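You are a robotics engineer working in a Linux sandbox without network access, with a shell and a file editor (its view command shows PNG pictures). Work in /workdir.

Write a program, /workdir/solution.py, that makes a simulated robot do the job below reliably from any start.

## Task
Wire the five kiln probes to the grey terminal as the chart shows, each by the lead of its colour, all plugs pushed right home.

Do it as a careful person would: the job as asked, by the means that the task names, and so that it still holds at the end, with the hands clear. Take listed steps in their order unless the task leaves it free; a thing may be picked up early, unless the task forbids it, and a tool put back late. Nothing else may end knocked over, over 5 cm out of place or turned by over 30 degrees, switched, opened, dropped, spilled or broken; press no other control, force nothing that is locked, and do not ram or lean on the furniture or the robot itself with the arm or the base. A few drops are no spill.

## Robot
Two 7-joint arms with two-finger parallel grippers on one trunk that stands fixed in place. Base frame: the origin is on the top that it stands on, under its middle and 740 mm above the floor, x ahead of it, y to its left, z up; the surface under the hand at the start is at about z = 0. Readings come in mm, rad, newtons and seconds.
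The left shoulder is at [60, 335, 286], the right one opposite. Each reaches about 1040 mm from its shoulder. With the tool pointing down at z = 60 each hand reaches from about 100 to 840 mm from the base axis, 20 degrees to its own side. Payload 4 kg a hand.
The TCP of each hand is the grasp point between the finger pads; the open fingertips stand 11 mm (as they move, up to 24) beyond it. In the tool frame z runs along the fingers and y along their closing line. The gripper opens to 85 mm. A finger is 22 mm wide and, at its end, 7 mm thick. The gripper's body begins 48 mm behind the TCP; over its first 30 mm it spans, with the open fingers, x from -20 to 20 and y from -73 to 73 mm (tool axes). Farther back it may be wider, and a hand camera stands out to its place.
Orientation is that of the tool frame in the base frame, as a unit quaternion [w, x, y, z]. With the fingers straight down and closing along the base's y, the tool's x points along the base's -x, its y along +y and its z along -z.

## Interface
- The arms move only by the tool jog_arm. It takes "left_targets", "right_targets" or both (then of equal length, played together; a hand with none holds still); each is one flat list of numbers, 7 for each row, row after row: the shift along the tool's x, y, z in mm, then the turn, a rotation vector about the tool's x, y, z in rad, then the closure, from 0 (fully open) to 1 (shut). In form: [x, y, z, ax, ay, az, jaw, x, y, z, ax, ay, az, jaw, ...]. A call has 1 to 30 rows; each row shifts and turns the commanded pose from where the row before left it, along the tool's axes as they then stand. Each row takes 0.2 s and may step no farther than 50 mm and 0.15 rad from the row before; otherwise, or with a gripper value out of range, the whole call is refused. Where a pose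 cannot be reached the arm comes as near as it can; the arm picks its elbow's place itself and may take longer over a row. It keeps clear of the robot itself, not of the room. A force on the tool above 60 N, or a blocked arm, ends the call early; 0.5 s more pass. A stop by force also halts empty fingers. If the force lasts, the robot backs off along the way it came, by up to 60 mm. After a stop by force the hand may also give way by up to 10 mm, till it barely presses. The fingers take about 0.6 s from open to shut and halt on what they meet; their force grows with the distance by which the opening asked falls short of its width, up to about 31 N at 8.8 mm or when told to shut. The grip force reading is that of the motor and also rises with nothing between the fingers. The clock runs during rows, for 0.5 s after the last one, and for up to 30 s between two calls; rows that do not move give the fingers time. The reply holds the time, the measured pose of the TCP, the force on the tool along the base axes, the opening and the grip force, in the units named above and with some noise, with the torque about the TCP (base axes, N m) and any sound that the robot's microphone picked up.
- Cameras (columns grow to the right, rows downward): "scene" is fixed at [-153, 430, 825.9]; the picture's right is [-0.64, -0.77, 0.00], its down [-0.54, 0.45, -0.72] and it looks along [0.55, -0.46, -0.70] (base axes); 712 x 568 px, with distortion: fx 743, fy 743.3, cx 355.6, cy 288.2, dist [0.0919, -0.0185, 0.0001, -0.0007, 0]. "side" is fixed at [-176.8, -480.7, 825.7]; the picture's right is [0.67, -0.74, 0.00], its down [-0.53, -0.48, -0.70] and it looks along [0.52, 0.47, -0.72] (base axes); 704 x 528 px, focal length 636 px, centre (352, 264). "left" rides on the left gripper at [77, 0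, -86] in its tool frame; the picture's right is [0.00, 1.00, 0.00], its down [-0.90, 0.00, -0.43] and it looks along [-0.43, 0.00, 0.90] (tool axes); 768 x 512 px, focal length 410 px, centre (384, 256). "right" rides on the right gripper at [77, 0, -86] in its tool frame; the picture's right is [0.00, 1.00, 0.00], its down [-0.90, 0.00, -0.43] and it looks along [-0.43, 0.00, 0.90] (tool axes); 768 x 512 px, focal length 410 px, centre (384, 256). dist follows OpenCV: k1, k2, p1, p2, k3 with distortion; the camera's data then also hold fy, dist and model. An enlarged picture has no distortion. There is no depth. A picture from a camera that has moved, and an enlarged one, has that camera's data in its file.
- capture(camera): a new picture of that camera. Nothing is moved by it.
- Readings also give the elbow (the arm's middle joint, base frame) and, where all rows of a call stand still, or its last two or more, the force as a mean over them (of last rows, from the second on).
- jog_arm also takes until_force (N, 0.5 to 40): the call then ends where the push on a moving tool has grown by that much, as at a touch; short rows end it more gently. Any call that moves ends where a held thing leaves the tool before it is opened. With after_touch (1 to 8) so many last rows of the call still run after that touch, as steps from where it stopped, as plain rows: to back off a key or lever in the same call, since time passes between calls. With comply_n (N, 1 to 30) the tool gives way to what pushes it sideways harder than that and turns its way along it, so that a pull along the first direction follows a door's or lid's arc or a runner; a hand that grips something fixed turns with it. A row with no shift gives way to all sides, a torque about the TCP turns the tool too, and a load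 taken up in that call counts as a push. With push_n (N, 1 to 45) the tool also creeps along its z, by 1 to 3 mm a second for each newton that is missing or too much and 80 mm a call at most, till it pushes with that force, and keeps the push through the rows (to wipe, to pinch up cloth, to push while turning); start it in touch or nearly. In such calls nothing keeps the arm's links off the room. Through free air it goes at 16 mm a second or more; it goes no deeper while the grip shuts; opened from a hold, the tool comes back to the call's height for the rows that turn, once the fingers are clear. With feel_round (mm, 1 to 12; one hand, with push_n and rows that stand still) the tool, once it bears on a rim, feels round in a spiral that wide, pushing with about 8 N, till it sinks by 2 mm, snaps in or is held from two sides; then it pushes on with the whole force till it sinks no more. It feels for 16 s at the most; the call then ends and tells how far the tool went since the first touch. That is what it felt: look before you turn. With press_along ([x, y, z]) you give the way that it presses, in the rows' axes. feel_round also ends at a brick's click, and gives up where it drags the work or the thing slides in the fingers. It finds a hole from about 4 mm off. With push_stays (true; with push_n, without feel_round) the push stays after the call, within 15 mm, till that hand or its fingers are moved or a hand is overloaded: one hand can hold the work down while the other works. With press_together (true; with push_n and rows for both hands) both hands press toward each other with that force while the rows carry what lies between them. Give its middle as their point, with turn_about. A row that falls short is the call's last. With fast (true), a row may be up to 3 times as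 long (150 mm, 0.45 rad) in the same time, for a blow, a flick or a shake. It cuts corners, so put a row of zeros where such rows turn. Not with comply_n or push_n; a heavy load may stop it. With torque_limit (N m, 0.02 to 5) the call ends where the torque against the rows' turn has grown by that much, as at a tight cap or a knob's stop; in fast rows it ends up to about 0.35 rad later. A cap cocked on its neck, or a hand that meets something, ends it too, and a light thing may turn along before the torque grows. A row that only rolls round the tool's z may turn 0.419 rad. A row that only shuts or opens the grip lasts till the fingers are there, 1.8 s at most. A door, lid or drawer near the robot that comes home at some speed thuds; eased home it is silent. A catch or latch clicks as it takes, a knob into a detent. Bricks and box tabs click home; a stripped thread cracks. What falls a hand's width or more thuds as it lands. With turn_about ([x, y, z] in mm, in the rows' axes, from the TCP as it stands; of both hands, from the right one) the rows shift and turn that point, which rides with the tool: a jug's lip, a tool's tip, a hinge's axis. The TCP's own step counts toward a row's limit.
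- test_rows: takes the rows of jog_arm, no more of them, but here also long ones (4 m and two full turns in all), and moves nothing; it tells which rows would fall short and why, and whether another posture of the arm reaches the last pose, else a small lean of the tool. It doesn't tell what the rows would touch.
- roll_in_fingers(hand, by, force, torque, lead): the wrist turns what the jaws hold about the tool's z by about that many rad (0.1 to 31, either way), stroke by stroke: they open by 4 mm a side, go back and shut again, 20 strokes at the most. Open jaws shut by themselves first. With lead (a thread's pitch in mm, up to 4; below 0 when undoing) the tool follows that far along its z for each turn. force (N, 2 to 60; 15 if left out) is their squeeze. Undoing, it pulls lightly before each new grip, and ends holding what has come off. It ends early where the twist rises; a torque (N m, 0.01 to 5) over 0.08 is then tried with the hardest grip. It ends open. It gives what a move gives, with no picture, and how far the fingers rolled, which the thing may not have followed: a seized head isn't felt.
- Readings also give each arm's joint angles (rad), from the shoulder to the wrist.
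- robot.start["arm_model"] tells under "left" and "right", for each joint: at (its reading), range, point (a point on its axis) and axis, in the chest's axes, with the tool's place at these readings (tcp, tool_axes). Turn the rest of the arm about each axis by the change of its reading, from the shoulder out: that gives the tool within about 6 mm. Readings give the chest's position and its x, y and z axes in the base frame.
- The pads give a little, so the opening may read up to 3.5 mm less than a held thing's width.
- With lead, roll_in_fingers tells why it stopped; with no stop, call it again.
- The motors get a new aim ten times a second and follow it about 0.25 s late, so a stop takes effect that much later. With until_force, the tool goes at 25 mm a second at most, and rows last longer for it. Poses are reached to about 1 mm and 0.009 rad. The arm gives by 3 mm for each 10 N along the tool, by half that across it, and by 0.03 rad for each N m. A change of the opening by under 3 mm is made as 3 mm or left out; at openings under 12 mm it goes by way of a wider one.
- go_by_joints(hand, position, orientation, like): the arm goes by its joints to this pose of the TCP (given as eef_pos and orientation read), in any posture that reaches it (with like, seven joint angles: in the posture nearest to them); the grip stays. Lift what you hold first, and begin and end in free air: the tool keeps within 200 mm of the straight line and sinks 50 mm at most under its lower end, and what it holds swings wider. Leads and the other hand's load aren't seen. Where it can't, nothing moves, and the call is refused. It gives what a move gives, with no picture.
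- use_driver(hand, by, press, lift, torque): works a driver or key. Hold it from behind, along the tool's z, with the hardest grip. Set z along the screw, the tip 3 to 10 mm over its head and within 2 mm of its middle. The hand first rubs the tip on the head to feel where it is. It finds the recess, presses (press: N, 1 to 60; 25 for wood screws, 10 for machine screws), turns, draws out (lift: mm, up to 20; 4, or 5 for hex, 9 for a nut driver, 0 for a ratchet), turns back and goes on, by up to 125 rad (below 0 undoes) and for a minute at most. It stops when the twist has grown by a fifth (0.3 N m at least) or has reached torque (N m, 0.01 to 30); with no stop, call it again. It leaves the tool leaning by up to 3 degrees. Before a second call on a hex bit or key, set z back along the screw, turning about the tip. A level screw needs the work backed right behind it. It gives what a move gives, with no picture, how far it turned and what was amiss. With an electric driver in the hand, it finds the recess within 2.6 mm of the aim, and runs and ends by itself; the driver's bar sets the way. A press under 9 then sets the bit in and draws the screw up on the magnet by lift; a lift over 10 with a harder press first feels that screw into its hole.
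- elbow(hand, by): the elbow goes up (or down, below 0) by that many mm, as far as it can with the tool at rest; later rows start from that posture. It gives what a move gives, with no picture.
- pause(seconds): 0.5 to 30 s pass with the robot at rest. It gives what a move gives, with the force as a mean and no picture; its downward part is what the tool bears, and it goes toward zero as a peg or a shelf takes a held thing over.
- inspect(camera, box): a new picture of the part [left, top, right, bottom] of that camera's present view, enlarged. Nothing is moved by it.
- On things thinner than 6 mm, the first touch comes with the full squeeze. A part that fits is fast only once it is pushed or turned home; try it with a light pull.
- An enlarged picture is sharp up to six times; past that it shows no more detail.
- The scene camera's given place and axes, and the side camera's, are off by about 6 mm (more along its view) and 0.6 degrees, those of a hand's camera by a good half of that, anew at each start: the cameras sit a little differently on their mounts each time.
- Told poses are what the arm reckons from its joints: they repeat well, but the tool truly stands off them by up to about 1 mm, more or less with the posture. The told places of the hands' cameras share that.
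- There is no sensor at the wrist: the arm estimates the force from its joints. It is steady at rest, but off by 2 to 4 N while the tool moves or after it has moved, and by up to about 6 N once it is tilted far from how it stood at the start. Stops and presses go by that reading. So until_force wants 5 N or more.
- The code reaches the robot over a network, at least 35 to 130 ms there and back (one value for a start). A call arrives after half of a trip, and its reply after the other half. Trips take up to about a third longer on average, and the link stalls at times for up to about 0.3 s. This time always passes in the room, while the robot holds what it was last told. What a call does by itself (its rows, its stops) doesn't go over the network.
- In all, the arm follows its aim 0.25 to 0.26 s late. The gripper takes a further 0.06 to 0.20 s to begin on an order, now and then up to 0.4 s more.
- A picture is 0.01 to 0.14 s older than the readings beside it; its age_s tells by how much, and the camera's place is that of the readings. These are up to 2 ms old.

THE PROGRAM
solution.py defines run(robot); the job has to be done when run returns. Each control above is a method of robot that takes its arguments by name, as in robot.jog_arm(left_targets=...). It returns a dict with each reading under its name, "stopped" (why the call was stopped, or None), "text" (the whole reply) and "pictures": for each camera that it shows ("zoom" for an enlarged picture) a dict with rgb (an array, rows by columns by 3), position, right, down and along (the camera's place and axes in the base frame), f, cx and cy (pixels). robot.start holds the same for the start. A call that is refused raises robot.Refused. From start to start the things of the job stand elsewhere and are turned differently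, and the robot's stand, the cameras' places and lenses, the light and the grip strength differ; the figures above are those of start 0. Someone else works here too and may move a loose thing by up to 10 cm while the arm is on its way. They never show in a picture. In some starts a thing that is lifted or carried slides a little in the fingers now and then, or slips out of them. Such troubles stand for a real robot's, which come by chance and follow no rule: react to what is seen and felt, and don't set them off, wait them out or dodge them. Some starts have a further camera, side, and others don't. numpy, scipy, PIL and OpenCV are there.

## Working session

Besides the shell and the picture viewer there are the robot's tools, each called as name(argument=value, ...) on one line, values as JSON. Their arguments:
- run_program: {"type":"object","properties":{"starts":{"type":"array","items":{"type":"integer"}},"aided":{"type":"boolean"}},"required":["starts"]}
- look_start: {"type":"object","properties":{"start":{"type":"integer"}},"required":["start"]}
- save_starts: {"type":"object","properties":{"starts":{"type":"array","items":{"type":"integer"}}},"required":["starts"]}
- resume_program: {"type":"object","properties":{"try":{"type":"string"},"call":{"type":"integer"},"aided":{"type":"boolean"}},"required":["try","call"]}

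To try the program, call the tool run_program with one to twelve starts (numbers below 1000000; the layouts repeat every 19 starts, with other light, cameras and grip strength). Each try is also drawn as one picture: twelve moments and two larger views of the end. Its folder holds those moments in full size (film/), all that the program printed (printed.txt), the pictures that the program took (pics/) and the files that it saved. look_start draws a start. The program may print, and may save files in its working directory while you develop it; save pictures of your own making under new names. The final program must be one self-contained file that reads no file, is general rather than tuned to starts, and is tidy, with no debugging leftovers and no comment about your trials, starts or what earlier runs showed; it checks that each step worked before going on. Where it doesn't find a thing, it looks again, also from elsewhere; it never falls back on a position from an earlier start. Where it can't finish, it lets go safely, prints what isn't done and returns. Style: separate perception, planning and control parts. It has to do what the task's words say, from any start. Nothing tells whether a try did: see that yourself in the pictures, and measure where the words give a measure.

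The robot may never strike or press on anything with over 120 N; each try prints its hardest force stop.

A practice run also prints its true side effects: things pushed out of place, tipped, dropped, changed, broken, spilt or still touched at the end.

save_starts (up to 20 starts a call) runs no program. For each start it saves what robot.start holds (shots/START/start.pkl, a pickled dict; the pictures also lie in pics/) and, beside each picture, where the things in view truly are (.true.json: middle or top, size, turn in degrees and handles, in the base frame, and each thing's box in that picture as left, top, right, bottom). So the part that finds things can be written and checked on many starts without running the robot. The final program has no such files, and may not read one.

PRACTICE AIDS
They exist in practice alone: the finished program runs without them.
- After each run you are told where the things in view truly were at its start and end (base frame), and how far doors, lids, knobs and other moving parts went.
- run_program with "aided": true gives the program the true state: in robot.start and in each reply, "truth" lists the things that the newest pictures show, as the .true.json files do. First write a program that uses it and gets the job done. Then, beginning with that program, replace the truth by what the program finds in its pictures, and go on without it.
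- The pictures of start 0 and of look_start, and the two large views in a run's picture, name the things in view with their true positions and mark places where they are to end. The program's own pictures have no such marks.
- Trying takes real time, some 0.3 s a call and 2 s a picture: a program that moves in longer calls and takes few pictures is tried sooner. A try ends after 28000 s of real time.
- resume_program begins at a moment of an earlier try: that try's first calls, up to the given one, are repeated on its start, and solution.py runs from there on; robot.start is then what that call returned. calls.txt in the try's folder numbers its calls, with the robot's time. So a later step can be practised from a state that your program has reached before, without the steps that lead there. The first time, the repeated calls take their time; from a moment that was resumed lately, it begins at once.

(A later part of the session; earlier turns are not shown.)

View /workdir/view/a.png

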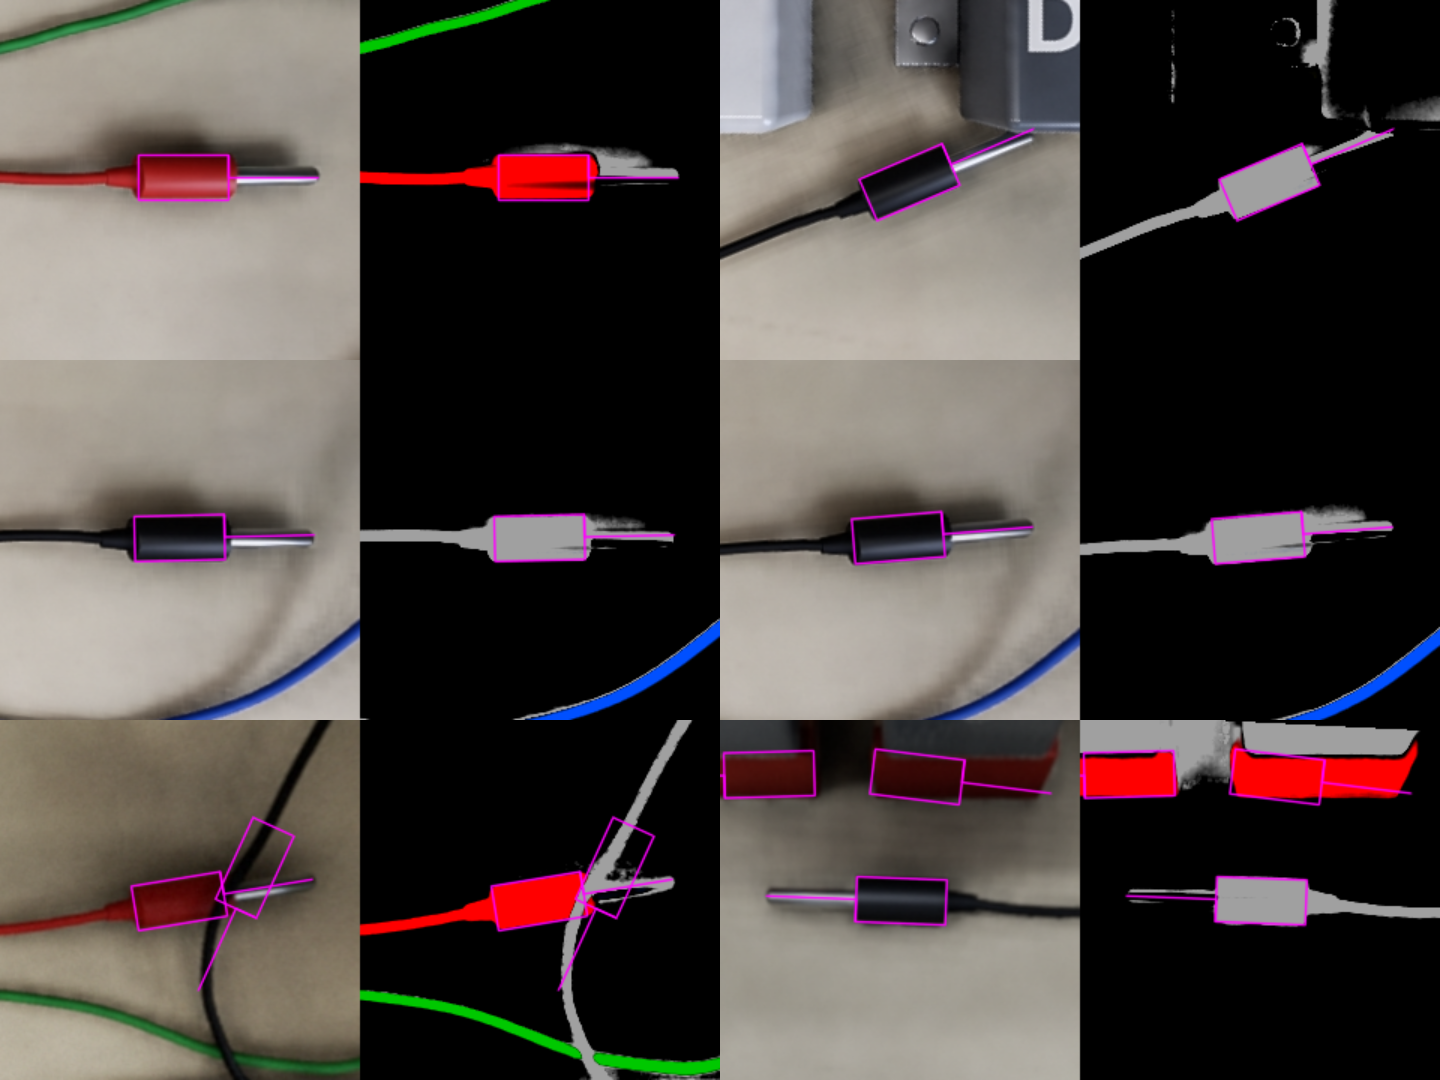

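```bash
cd /workdir && ls && wc -l src/* && cat src/a_head.py src/b_view.py
```

```text
__pycache__
build.sh
dev.py
devhooks.py
geo.py
kin.py
lib0.py
lib1.py
mont.py
pics
runs
shots
show.sh
solution.py
src
src_v1
start0
sv.py
sw.py
t1.py
t2.py
t3.py
t4.py
t5.py
t6.py
t7.py
t8.py
t_collect.py
view
x_ik.py
  108 src/a_head.py
  152 src/b_view.py
  113 src/c_sockets.py
   86 src/d_chart.py
  163 src/e_table.py
   53 src/f_held.py
  250 src/g_plan.py
  139 src/h_hand.py
  344 src/i_job.py
 1408 total
"""Wire the kiln probes to the terminal as the wiring chart shows.

The hand cameras find the sockets, read the chart and map the leads. Each plug
is taken by its barrel from above, lined up with its socket in the hand camera
and pushed until it snaps home. A plug that can't be taken where it lies is
first moved to a free place. Lengths are in mm, angles in rad, forces in N.
"""
from collections import Counter
from contextlib import suppress
from dataclasses import dataclass, replace
from functools import lru_cache
from itertools import product

import cv2
import numpy as np
from scipy import ndimage, optimize
from scipy.spatial.transform import Rotation

# The leads. Distances along a plug count from its shoulder, where the pin begins.
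COLOURS = ("red", "yellow", "green", "blue", "black")
BARREL_LENGTH, BARREL_RADIUS = 30.0, 7.5
PIN_LENGTH, PIN_RADIUS = 30.0, 3.0
SLEEVE_LENGTH = 10.0
CABLE_LENGTH = 455.0

# The terminal and the probes.
SOCKET_HEIGHT, SOCKET_PITCH = 50.0, 50.0
CASE_HEIGHT = 86.0

# The robot.
SIDES = {"left": 1.0, "right": -1.0}
PAD_HALF_WIDTH, PAD_THICKNESS = 11.0, 7.0
FULL_OPENING = 85.0
TIP_OPEN, TIP_SHUT, OPEN_PAD_END = 11.0, 24.0, 8.0
SHOULDER, WRIST_LENGTH, WRIST_REACH = (60.0, 335.0, 286.0), 310.0, (260.0, 715.0)
EASY_JOINTS = (-0.2, 0.5, -0.8, 1.2, 0.1, 1.9, 2.5)
WRIST_MIDDLE, WRIST_SWING = np.radians(135), np.radians(155)
MOST_ROWS = 30
FORWARD, UP = np.array([1.0, 0.0, 0.0]), np.array([0.0, 0.0, 1.0])


# ---------------------------------------------------------------------------
# Geometry
# ---------------------------------------------------------------------------

def heading(yaw):
    return np.array([np.cos(yaw), np.sin(yaw)])


def across(yaw):
    return np.array([-np.sin(yaw), np.cos(yaw)])


def bearing(vector):
    return float(np.arctan2(vector[1], vector[0]))


def wrap(angle):
    return (angle + np.pi) % (2 * np.pi) - np.pi


def distance(a, b):
    return np.linalg.norm(np.subtract(a, b), axis=-1)


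def at_height(xy, z):
    xy = np.asarray(xy, float)[..., :2]
    return np.concatenate([xy, np.full(xy.shape[:-1] + (1,), float(z))], axis=-1)


def rectangle(x0, x1, y0, y1, step=1.0):
    """Points that fill a rectangle."""
    xs = np.linspace(x0, x1, int(round((x1 - x0) / step)) + 1)
    ys = np.linspace(y0, y1, int(round((y1 - y0) / step)) + 1)
    return np.stack(np.meshgrid(xs, ys), axis=-1).reshape(-1, 2)


def mesh(low, high, cell):
    """The points of a plane grid, as an array over its first and second coordinate."""
    return np.stack(np.meshgrid(*(np.arange(a, b, cell) for a, b in zip(low, high)), indexing="ij"), axis=-1)


def place(points, origin, yaw):
    """Plane points turned by yaw and shifted; origin and yaw may be arrays of poses."""
    c, s = np.cos(np.asarray(yaw))[..., None], np.sin(np.asarray(yaw))[..., None]
    x, y = points[:, 0], points[:, 1]
    return np.stack([c * x - s * y, s * x + c * y], axis=-1) + np.asarray(origin)[..., None, :]


def tool_axes(yaw, pitch=0.0):
    """Fingers down with the camera behind them, leaning forward by pitch."""
    return Rotation.from_euler("ZY", [yaw, -pitch]).as_matrix() @ np.diag([-1.0, 1.0, -1.0])


def tip_length(opening):
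    """How far the fingertips stand beyond the TCP."""
    return TIP_SHUT - (TIP_SHUT - TIP_OPEN) * (opening / FULL_OPENING) ** 3


def wrist_yaw(side, yaw):
    """The yaw as an angle within the turn that this side's wrist can make."""
    return side * (WRIST_MIDDLE + wrap(side * yaw - WRIST_MIDDLE))


def axes_of(quaternion):
    return Rotation.from_quat(np.roll(quaternion, -1)).as_matrix()


# ---------------------------------------------------------------------------
# Perception: cameras
# ---------------------------------------------------------------------------

def lookup(image, pixels):
    """Bilinear samples of an image at (column, row) places of any array shape."""
    flat = np.asarray(pixels, np.float32).reshape(-1, 2)
    padded = np.pad(flat, ((0, -len(flat) % 1024), (0, 0))).reshape(-1, 1024, 2)
    values = cv2.remap(image, padded, None, cv2.INTER_LINEAR)
    values = values.reshape((-1,) + image.shape[2:])[:len(flat)]
    return values.reshape(np.shape(pixels)[:-1] + image.shape[2:])


# How each lead's red, green and blue compare with those of the table.
TINTS = {"red": (0.96, 0.24, 0.25), "yellow": (1.10, 1.04, 0.37),
         "green": (0.24, 0.74, 0.38), "blue": (0.19, 0.38, 1.03)}


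def chroma(tint):
    level = np.mean(tint, axis=-1, keepdims=True)
    return (tint - level) / (level + 0.15)


def colour_shares(tint):
    """How far each pixel has each lead's colour, from 0 to 1, along a new last axis."""
    own = chroma(tint)
    full = chroma(np.array(list(TINTS.values()), np.float32))
    strength = np.linalg.norm(full, axis=-1)
    along = own @ (full.T / strength)
    alike = along / (np.linalg.norm(own, axis=-1, keepdims=True) + 1e-6)
    shares = np.clip((along / strength - 0.25) / 0.4, 0, 1) * np.clip((alike - 0.8) / 0.1, 0, 1)
    shares *= np.clip((tint.max(axis=-1, keepdims=True) - 0.25) / 0.2, 0, 1)
    level = tint.mean(axis=-1)
    shares[..., COLOURS.index("yellow")] *= np.clip((level - 0.4) / 0.2, 0, 1)
    # Black plastic is very dark, or bluish where it shines. Shadows are warm.
    cool = (tint[..., 2] - tint[..., 0]) / (level + 0.1)
    black = np.clip((np.clip(0.55 + 1.5 * cool, 0.25, 0.8) - level) / 0.15, 0, 1) * np.clip((0.55 - cool) / 0.1, 0, 1)
    black *= np.clip(1 - 2 * shares.max(axis=-1), 0, 1)
    return np.concatenate([shares, black[..., None]], axis=-1).astype(np.float32)


class Mount:
    """Where a hand's camera sits on its tool."""

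    def __init__(self, picture, tcp, axes):
        self.axes = np.array([picture["right"], picture["down"], picture["along"]]) @ axes
        self.told = (np.asarray(picture["position"]) - tcp) @ axes
        self.error = np.zeros(3)
        self.focal, self.centre = picture["f"], np.array([picture["cx"], picture["cy"]])
        self.size = np.shape(picture["rgb"])[1::-1]

    def box_round(self, points):
        """The part of the camera's view that holds these points of the tool's frame."""
        local = (points - self.told - self.error) @ self.axes.T
        pixels = local[:, :2] / np.maximum(local[:, 2:], 1.0) * self.focal + self.centre
        low = np.clip(pixels.min(axis=0), 0, np.subtract(self.size, 32))
        high = np.clip(pixels.max(axis=0), low + 32, self.size)
        return [int(round(v)) for v in (*low, *high)]


class View:
    """A hand camera's picture, with the poses of the camera and its tool."""

    def __init__(self, picture, mount, opening):
        self.opening = opening
        self.rgb = np.asarray(picture["rgb"], np.float32)
        self.focal = picture["f"]
        self.centre = np.array([picture["cx"], picture["cy"]]) - 0.5
        self.axes = np.array([picture["right"], picture["down"], picture["along"]])
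        self.tool = self.axes.T @ mount.axes
        self.tcp = np.asarray(picture["position"]) - self.tool @ mount.told
        self.origin = self.from_tool(mount.told + mount.error)

    def from_tool(self, points):
        return np.asarray(points) @ self.tool.T + self.tcp

    def project(self, points):
        local = (np.asarray(points) - self.origin) @ self.axes.T
        return local[..., :2] / np.maximum(local[..., 2:], 1.0) * self.focal + self.centre

    def sample(self, points):
        return lookup(self.rgb, self.project(points))

    def frames(self, points, margin=1.0):
        """Whether the points are in the picture."""
        pixels = self.project(points)
        return ((pixels > margin) & (pixels < np.subtract(self.rgb.shape[1::-1], 1 + margin))).all(axis=-1)

    def shows(self, points):
        """Whether the points are in the picture and clear of the fingers."""
        fingertips = self.project(self.from_tool([PAD_HALF_WIDTH, 0, tip_length(self.opening)]))
        return self.frames(points) & (self.project(points)[..., 1] < fingertips[1])

    def through(self, points, z):
        """Where the lines of sight through the points reach the height z."""
        rays = np.asarray(points) - self.origin
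        return self.origin + rays * (z - self.origin[2]) / rays[..., 2:]


class Edges:
    """Rates how well short line pieces, given in the tool's frame, lie on a picture's edges."""

    def __init__(self, view, blur):
        self.view = view
        smooth = cv2.GaussianBlur(np.sqrt(view.rgb + 4), (0, 0), blur)
        self.slopes = [cv2.Sobel(smooth, cv2.CV_32F, *order) * blur / 8 for order in ((1, 0), (0, 1))]

    def support(self, starts, ends):
        a, b = (self.view.project(self.view.from_tool(p)) for p in (starts, ends))
        along = (b - a) / distance(a, b)[..., None]
        by_column, by_row = (lookup(slope, (a + b) / 2) for slope in self.slopes)
        crossing = np.linalg.norm(by_row * along[..., :1] - by_column * along[..., 1:], axis=-1)
        running = np.linalg.norm(by_column * along[..., :1] + by_row * along[..., 1:], axis=-1)
        strength = np.maximum(crossing - 0.5 * running, 0)
        return (strength / (strength + 0.6)).mean(axis=-1)


def line_pieces(*lines):
    """Start and end points of the pieces of some polylines."""
    return np.vstack([line[:-1] for line in lines]), np.vstack([line[1:] for line in lines])


def grid(*ranges):
    return np.stack(np.meshgrid(*ranges), axis=-1).reshape(-1, len(ranges))


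def climb(score, start, steps):
    """The nearest maximum of a score and its value."""
    simplex = np.vstack([start, start + np.diag(steps)])
    best = optimize.minimize(lambda p: -score(p), start, method="Nelder-Mead",
                             options={"initial_simplex": simplex, "xatol": 0.01, "fatol": 1e-5})
    return best.x, -best.fun


def mount_error(views):
    """How far a camera truly is from its assumed place, by the outline of the open pads."""
    lines = []
    for side in SIDES.values():
        inner, outer = side * FULL_OPENING / 2, side * (FULL_OPENING / 2 + PAD_THICKNESS)
        corners = [(PAD_HALF_WIDTH, outer, -8), (PAD_HALF_WIDTH, outer, 0), (PAD_HALF_WIDTH, inner, 0),
                   (-PAD_HALF_WIDTH, inner, 0), (-PAD_HALF_WIDTH, inner, -30)]
        lines += [np.linspace(a, b, 9) + OPEN_PAD_END * UP for a, b in zip(corners, corners[1:])]
    starts, ends = line_pieces(*lines)

    def rating(all_edges, errors):
        return sum(edges.support(starts - errors[..., None, :], ends - errors[..., None, :]) for edges in all_edges)

    rough, sharp = ([Edges(view, blur) for view in views] for blur in (2.0, 1.0))
    trials = grid(*[np.arange(-12, 12.1, 0.8)] * 3)
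    return climb(lambda error: rating(sharp, error), trials[np.argmax(rating(rough, trials))], [0.4] * 3)[0]
```

```bash
cd /workdir && cat src/c_sockets.py src/d_chart.py src/e_table.py
```

```text
# ---------------------------------------------------------------------------
# Perception: sockets and their labels
# ---------------------------------------------------------------------------

@dataclass(eq=False)
class Socket:
    """A socket in a face that looks at the robot. The chart gives it a colour."""
    xy: np.ndarray
    contrast: float
    label: np.ndarray
    on_terminal: bool
    colour: str = ""
    filled: bool = False


def socket_contrast(view, places):
    """How much darker a socket-sized spot on an upright face is than all round it."""
    blur = max(0.5, 0.5 * view.focal / distance(view.origin, places.reshape(-1, 3).mean(axis=0)))
    shade = np.log(cv2.GaussianBlur(view.rgb.mean(axis=2), (0, 0), blur) + 12)
    turns = np.linspace(0, 2 * np.pi, 8, endpoint=False)
    circle = np.stack([0 * turns, np.cos(turns), np.sin(turns)], axis=-1)
    inside = np.mean([lookup(shade, view.project(places + 2.0 * step)) for step in circle], axis=0)
    outside = np.min([lookup(shade, view.project(places + 6.0 * step)) for step in circle], axis=0)
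    return np.where(view.frames(places, margin=12 * blur), outside - inside, 0.0)


def socket_level(low, high, cell):
    return at_height(mesh(low, high, cell), SOCKET_HEIGHT)


def find_terminal(view):
    """The middle one of five evenly spaced sockets in a row, or None."""
    places = socket_level((260, -450), (620, 450), 1.0)
    contrast = socket_contrast(view, places)
    nearby = ndimage.maximum_filter(contrast, size=(7, 5))
    weakest = np.min([np.roll(nearby, int(k * SOCKET_PITCH), axis=1) for k in range(-2, 3)], axis=0)
    score = np.minimum(contrast, weakest) + 0.1 * contrast
    best = np.unravel_index(np.argmax(score), score.shape)
    return places[best][:2] if score[best] > 0.45 else None


def socket_spots(view, low, high):
    """The centre and the contrast of each socket-like spot in a stretch of the faces."""
    places = socket_level(low, high, 0.5)
    contrast = socket_contrast(view, places)
    spots = []
    for peak in np.argwhere((contrast > 0.25) & (contrast == ndimage.maximum_filter(contrast, size=31))):
        best = contrast[tuple(peak)]
        core = (contrast > 0.7 * best) & (distance(places, places[tuple(peak)]) < 5)
        spots.append((places[core][:, :2].mean(axis=0), float(best)))
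    return spots


def find_sockets(view, terminal, low, high):
    """The labelled sockets in a stretch of the row that the terminal stands in."""
    sockets = []
    for xy, contrast in socket_spots(view, (terminal[0] - 12, low), (terminal[0] + 12, high)):
        on_terminal = abs(xy[1] - terminal[1]) < 2.5 * SOCKET_PITCH
        height, aside = np.moveaxis(mesh((-31.5, -22.5), (-8.0, 22.5), 0.25), -1, 0)
        patch = np.stack([xy[0] + 0 * aside, xy[1] - aside, SOCKET_HEIGHT - height], axis=-1)
        if view.shows(patch).all():
            label = lettering(view.sample(patch).mean(axis=-1), dark=on_terminal)
            if label is not None:
                sockets.append(Socket(xy, contrast, label, on_terminal))
    return sockets


def lettering(patch, dark):
    """The writing on a plain patch, cut to its outline and scaled to one size, or None."""
    ink = cv2.GaussianBlur(-patch if dark else patch, (0, 0), 1.0)
    middle = ink[:, ink.shape[1] // 5:-ink.shape[1] // 5]
    ground, full = np.percentile(middle, (30, 97))
    parts, _ = ndimage.label(ink > (ground + full) / 2)
    letters = [k + 1 for k, (rows, columns) in enumerate(ndimage.find_objects(parts))
               if 0.35 < (rows.stop - rows.start) / len(ink) < 0.97
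               and 0.2 < (rows.stop + rows.start) / 2 / len(ink) < 0.8
               and columns.stop - columns.start > 0.12 * len(ink)]
    if not letters or full - ground < 20:
        return None
    mask = np.isin(parts, letters)
    box = ndimage.find_objects(mask.astype(int))[0]
    shape = cv2.GaussianBlur(cv2.resize(mask[box].astype(np.float32), (48, 32), interpolation=cv2.INTER_AREA),
                             (0, 0), 1.2)
    shape -= shape.mean()
    return shape.ravel() / (np.linalg.norm(shape) + 1e-6)


class Row:
    """The terminal and the probes, which stand side by side."""

    def __init__(self, sockets):
        self.sockets = sockets
        self.face = float(np.median([socket.xy[0] for socket in sockets]))
        self.ends = (min(socket.xy[1] for socket in sockets) - 45, max(socket.xy[1] for socket in sockets) + 45)

    def of(self, colour):
        return [socket for socket in self.sockets if socket.colour == colour]

    def filled(self):
        return [socket for socket in self.sockets if socket.filled]

    def empty(self):
        return [socket for socket in self.sockets if not socket.filled]

    def hides(self, view, points):
        """Whether the cases or the plugs in them hide these points of the table."""
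        level = view.through(points, SOCKET_HEIGHT)
        hidden = (view.through(points, 0.0)[..., 0] > self.face - 4) | (level[..., 0] > self.face - 4)
        for socket in self.filled():
            hidden |= (level[..., 0] > self.face - 50) & (np.abs(level[..., 1] - socket.xy[1]) < 16)
        return hidden


# ---------------------------------------------------------------------------
# Perception: the chart
# ---------------------------------------------------------------------------

# Where a line's two labels stand: along its coloured bar, and in lines from it.
PROBE_CELL = ((-0.285, -0.60), (-0.012, 0.18))
TERMINAL_CELL = ((1.025, -0.60), (1.18, 0.18))


def chart_tint(view):
    bright = view.rgb[view.rgb.mean(axis=2) >= np.percentile(view.rgb.mean(axis=2), 75)]
    return view.rgb / np.median(bright, axis=0)


def find_bars(view, face):
    """The two ends, left one first, of each coloured bar that shows above the cases."""
    shares = colour_shares(chart_tint(view))
    skyline = view.project([face, view.origin[1], CASE_HEIGHT])[1]
    bars = {}
    for colour, share in zip(TINTS, np.moveaxis(shares, -1, 0)):
        parts, count = ndimage.label(cv2.blur(share, (7, 1)) > 0.3)
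        longest = 0.06 * view.rgb.shape[1]
        for k, (rows, columns) in enumerate(ndimage.find_objects(parts)):
            if columns.stop - columns.start > longest and rows.start > skyline:
                row, column = np.nonzero(parts == k + 1)
                line = np.polyfit(column, row, 1)
                if np.std(row - np.polyval(line, column)) < 0.02 * np.ptp(column):
                    longest = np.ptp(column)
                    bars[colour] = np.array([(c, np.polyval(line, c)) for c in (column.max(), column.min())])
    return bars


def box_round_bars(view, bars):
    """The part of the picture that holds the bars and their labels."""
    ends = np.vstack(list(bars.values()))
    margin = np.ptp(ends[:, 0]) * np.array([0.45, 0.35])
    corners = np.clip([ends.min(axis=0) - margin, ends.max(axis=0) + margin], 0, view.rgb.shape[1::-1])
    return [int(v) for v in corners.ravel()]


def read_chart(view, face):
    """For each lead colour the probe's label and the terminal's label, or None."""
    bars = find_bars(view, face)
    if len(bars) < len(TINTS):
        return None
    order = sorted(bars, key=lambda colour: -bars[colour][:, 1].mean())
    gaps = -np.diff([bars[colour][:, 1].mean() for colour in order])
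    lines = dict(zip(order, np.cumsum([0, *np.round(gaps / np.median(gaps))])))
    ends = np.array([(end, lines[colour]) for colour in order for end in (0, 1)], float)
    pixels = np.vstack([bars[colour] for colour in order])
    warp = cv2.findHomography(ends, pixels)[0]
    if warp is None or max(lines.values()) >= len(COLOURS):
        return None

    def to_picture(points):
        return cv2.perspectiveTransform(points.reshape(1, -1, 2), warp).reshape(points.shape)

    def patch(line, low, high):
        points = np.stack(np.meshgrid(np.arange(low[0], high[0], 0.0015), np.linspace(low[1], high[1], 90)), axis=-1)
        return lookup(shade, to_picture(points + (0, line)))

    if distance(to_picture(ends), pixels).max() > 0.2 * np.median(gaps):
        return None
    shade = view.rgb.mean(axis=2)
    free = set(range(int(max(lines.values())) + 1 - len(COLOURS), len(COLOURS))) - set(lines.values())
    lines["black"] = min(free, key=lambda line: patch(line, (0.1, -0.05), (0.9, 0.05)).mean())
    chart = {colour: (lettering(patch(line, *PROBE_CELL), dark=False), lettering(patch(line, *TERMINAL_CELL), dark=True))
             for colour, line in lines.items()}
    return None if any(label is None for pair in chart.values() for label in pair) else chart


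def match_labels(chart, sockets):
    """The sockets that the chart names, each with its lead's colour, or None if a label is in doubt."""
    named = []
    for column, on_terminal in enumerate((False, True)):
        group = [socket for socket in sockets if socket.on_terminal == on_terminal]
        if len(group) < len(COLOURS):
            return None
        likeness = np.array([[chart[colour][column] @ socket.label for socket in group] for colour in COLOURS])
        lines, picks = optimize.linear_sum_assignment(likeness, maximize=True)
        if likeness[lines, picks].min() < 0.6 or (likeness.argmax(axis=1) != picks).any():
            return None
        named += [replace(group[pick], colour=colour) for colour, pick in zip(COLOURS, picks)]
    return named


# ---------------------------------------------------------------------------
# Perception: leads on the table
# ---------------------------------------------------------------------------

@dataclass(eq=False)
class Plug:
    """A loose plug: the place of its shoulder and the way its pin points."""
    colour: str
    xy: np.ndarray
    yaw: float
    score: float = 0.0
    table: "TableMap" = None

    def at(self, along, aside=0.0):
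        return self.xy + along * heading(self.yaw) + aside * across(self.yaw)

    @property
    def middle(self):
        return self.at(-BARREL_LENGTH / 2)

    def spine(self):
        """Points along the plug and the raised start of its cable, and its radius at each."""
        along = np.arange(-BARREL_LENGTH - 25, PIN_LENGTH, 3.0)
        on_barrel = (along > 3 - BARREL_LENGTH) & (along < -3)
        return self.at(along[:, None]), np.where(on_barrel, BARREL_RADIUS, PIN_RADIUS)

    def cover(self, first, last):
        """How surely another cable lies across a stretch of the plug, from 0 to 1."""
        along = np.arange(first, last)
        lines = self.at(along[:, None], np.array([-6.0, -2.0, 0.0, 2.0, 6.0])[:, None, None])
        worst = 0.0
        for colour in set(COLOURS) - {self.colour}:
            share = self.table.read(self.table.shares[colour], lines)
            crossing = share[1:-1].mean(axis=0)
            if colour == "black":  # A pin has dark parts too, but none beside it.
                crossing = np.minimum(crossing, ndimage.maximum_filter1d(share[[0, -1]], 11).min(axis=0))
            worst = max(worst, ndimage.uniform_filter1d(crossing, 3).max())
        return float(worst)


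class TableMap:
    """A part of the table from above, with the share of each lead's colour in each cell."""

    def __init__(self, view, low, high, cell, hides=None, level=BARREL_RADIUS):
        self.low, self.middle, self.cell = np.array(low, float), np.add(low, high) / 2, cell
        points = at_height(mesh(low, high, cell), level)
        seen = view.shows(points) & ~(hides(view, points) if hides else np.False_)
        rgb = view.sample(points)
        self.seen = seen.astype(np.float32)
        shares = colour_shares(rgb / self.bare_table(rgb, seen)) * self.seen[..., None]
        self.shares = dict(zip(COLOURS, np.moveaxis(shares, -1, 0).copy()))
        self.clutter = shares.max(axis=-1)

    def bare_table(self, rgb, seen):
        """The colour that the table would have in each cell with nothing on it."""
        stride = int(round(5 / self.cell))
        coarse, known = rgb[::stride, ::stride], seen[::stride, ::stride]
        if known.sum() < 100:
            return np.full(3, 255, np.float32)
        usual = np.median(coarse[known], axis=0)
        coarse = np.where(known[..., None], coarse, usual).astype(np.uint8)
        local = cv2.blur(cv2.medianBlur(coarse, 15).astype(np.float32), (5, 5))
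        return np.maximum(cv2.resize(local, rgb.shape[1::-1]), 0.4 * usual)

    def read(self, layer, points):
        return lookup(layer, ((points - self.low) / self.cell)[..., ::-1])

    def plugs(self, colour):
        """The plugs of a colour, the surest first."""
        share = self.shares[colour]
        bulk = cv2.GaussianBlur(share, (0, 0), 4.5 / self.cell)
        peaks = np.argwhere((bulk > 0.55) & (bulk == cv2.dilate(bulk, np.ones((int(12 / self.cell),) * 2))))
        peaks = sorted(peaks, key=lambda peak: -bulk[tuple(peak)])[:8]
        return distinct([self.fit_plug(colour, self.low + self.cell * peak) for peak in peaks])

    def fit_plug(self, colour, near):
        """The plug whose barrel best covers the patch of colour at that place."""
        half = BARREL_LENGTH / 2
        barrel = rectangle(1 - half, half - 1, -6.5, 6.5, 2.0)
        outline = rectangle(-half - 5, half + 5, 5.0, 11.0, 2.0)
        flank = outline[(np.abs(outline) > (half + 1, 8.5)).any(axis=1)]

        def cover(part, pose, layer=self.shares[colour]):
            return self.read(layer, place(part, pose[..., :2], pose[..., 2])).mean(axis=-1)

        def fit(pose):
            return cover(barrel, pose) - (cover(flank, pose) + cover(-flank, pose)) / 2

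        trials = grid(*[np.arange(-9, 9.1, 3)] * 2, np.radians(np.arange(0, 180, 12))) + (*near, 0)
        pose, _ = climb(fit, trials[np.argmax(fit(trials))], [1.5, 1.5, 0.1])
        ahead, behind = (self.cable_towards(colour, pose[:2], pose[2] + turn) for turn in (0, np.pi))
        yaw = wrap(pose[2] + (np.pi if ahead > behind else 0))
        score = cover(barrel, pose) - max(cover(flank, pose), cover(-flank, pose))
        score *= min(1.0, 0.4 + 2 * abs(ahead - behind)) * cover(np.vstack([flank, -flank]), pose, self.seen) ** 2
        return Plug(colour, pose[:2] + half * heading(yaw), yaw, float(score), self)

    def stretches(self, colour):
        """Straight pieces of that colour's cable, each given as a plug lying there, both ways round."""
        share = self.shares[colour]
        cells = np.argwhere(cv2.GaussianBlur(share, (0, 0), 1.5 / self.cell) > 0.45) * self.cell + self.low
        line = rectangle(-18, 18, -1, 1, 2.0)
        asides, yaws = grid(np.arange(-4, 4.1, 1.0), np.radians(np.arange(0, 180, 5))).T
        found = []
        for near in cells[np.unique(cells // 25, axis=0, return_index=True)[1]]:
            middles = near + asides[:, None] * across(yaws).T
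            on, left, right = (self.read(share, place(line + (0, shift), middles, yaws)).mean(axis=-1)
                               for shift in (0, 7, -7))
            scores = on - np.maximum(left, right)
            best = np.argmax(scores)
            if scores[best] > 0.6:
                found += [Plug(colour, middles[best] + BARREL_LENGTH / 2 * heading(yaw), yaw, scores[best], self)
                          for yaw in (yaws[best], yaws[best] - np.pi)]
        return found

    def cable_towards(self, colour, middle, yaw):
        """How well a cable of that colour leaves a barrel in that direction."""
        lengths = np.arange(20.0, 75.0, 2.5)
        slants, bends = grid(np.linspace(-0.2, 0.2, 7), np.linspace(-0.008, 0.008, 9)).T[..., None]
        aside = slants * lengths + bends * np.maximum(lengths - 25, 0) ** 2
        on, left, right = (self.read(self.shares[colour], middle + lengths[:, None] * heading(yaw)
                                     + (aside[..., None] + shift) * across(yaw)) for shift in (0, 8, -8))
        return (on - np.maximum(left, right)).mean(axis=-1).max()


def barrel_ends(view, sockets, face):
    """For each socket with a barrel of its colour before it, how far before the face that barrel ends."""
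    barrel, behind = rectangle(1, 17, -6, 6), rectangle(-6, -1, 5, 7)
    trials = grid(np.arange(-60, -20, 0.5), np.arange(-6, 6.1, 1.0))
    ends = {}
    for socket in sockets:
        mouth = np.array([face, socket.xy[1]])
        table = TableMap(view, mouth - (130, 100), mouth + (-1, 100), 0.5, level=SOCKET_HEIGHT)
        inside, left, right = (table.read(table.shares[socket.colour], trials[:, None] + part + mouth).mean(axis=-1)
                               for part in (barrel, behind, behind * (1, -1)))
        score = inside - (left + right) / 2
        if score.max() > 0.4:
            ends[socket] = -trials[np.argmax(score), 0]
    return ends


def distinct(plugs):
    """The plugs, the surest first, with each one named once."""
    kept = []
    for plug in sorted(plugs, key=lambda plug: -plug.score):
        if plug.score > 0.35 and all(distance(plug.middle, other.middle) > 14 for other in kept):
            kept.append(plug)
    return kept


def loose_plugs(tables, close_looks, row):
    """Of each colour as many plugs as sockets are empty. A close look overrules the maps near its middle."""
    plugs = []
    for colour in COLOURS:
        wanted = sum(not socket.filled for socket in row.of(colour))
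        if wanted:
            seen = [plug for table in tables for plug in table.plugs(colour)]
            for table in close_looks:
                seen = [plug for plug in seen if distance(plug.middle, table.middle) > 30]
                seen += [plug for plug in table.plugs(colour) if distance(plug.middle, table.middle) <= 30]
            plugs += distinct(seen)[:wanted]
    return plugs
```

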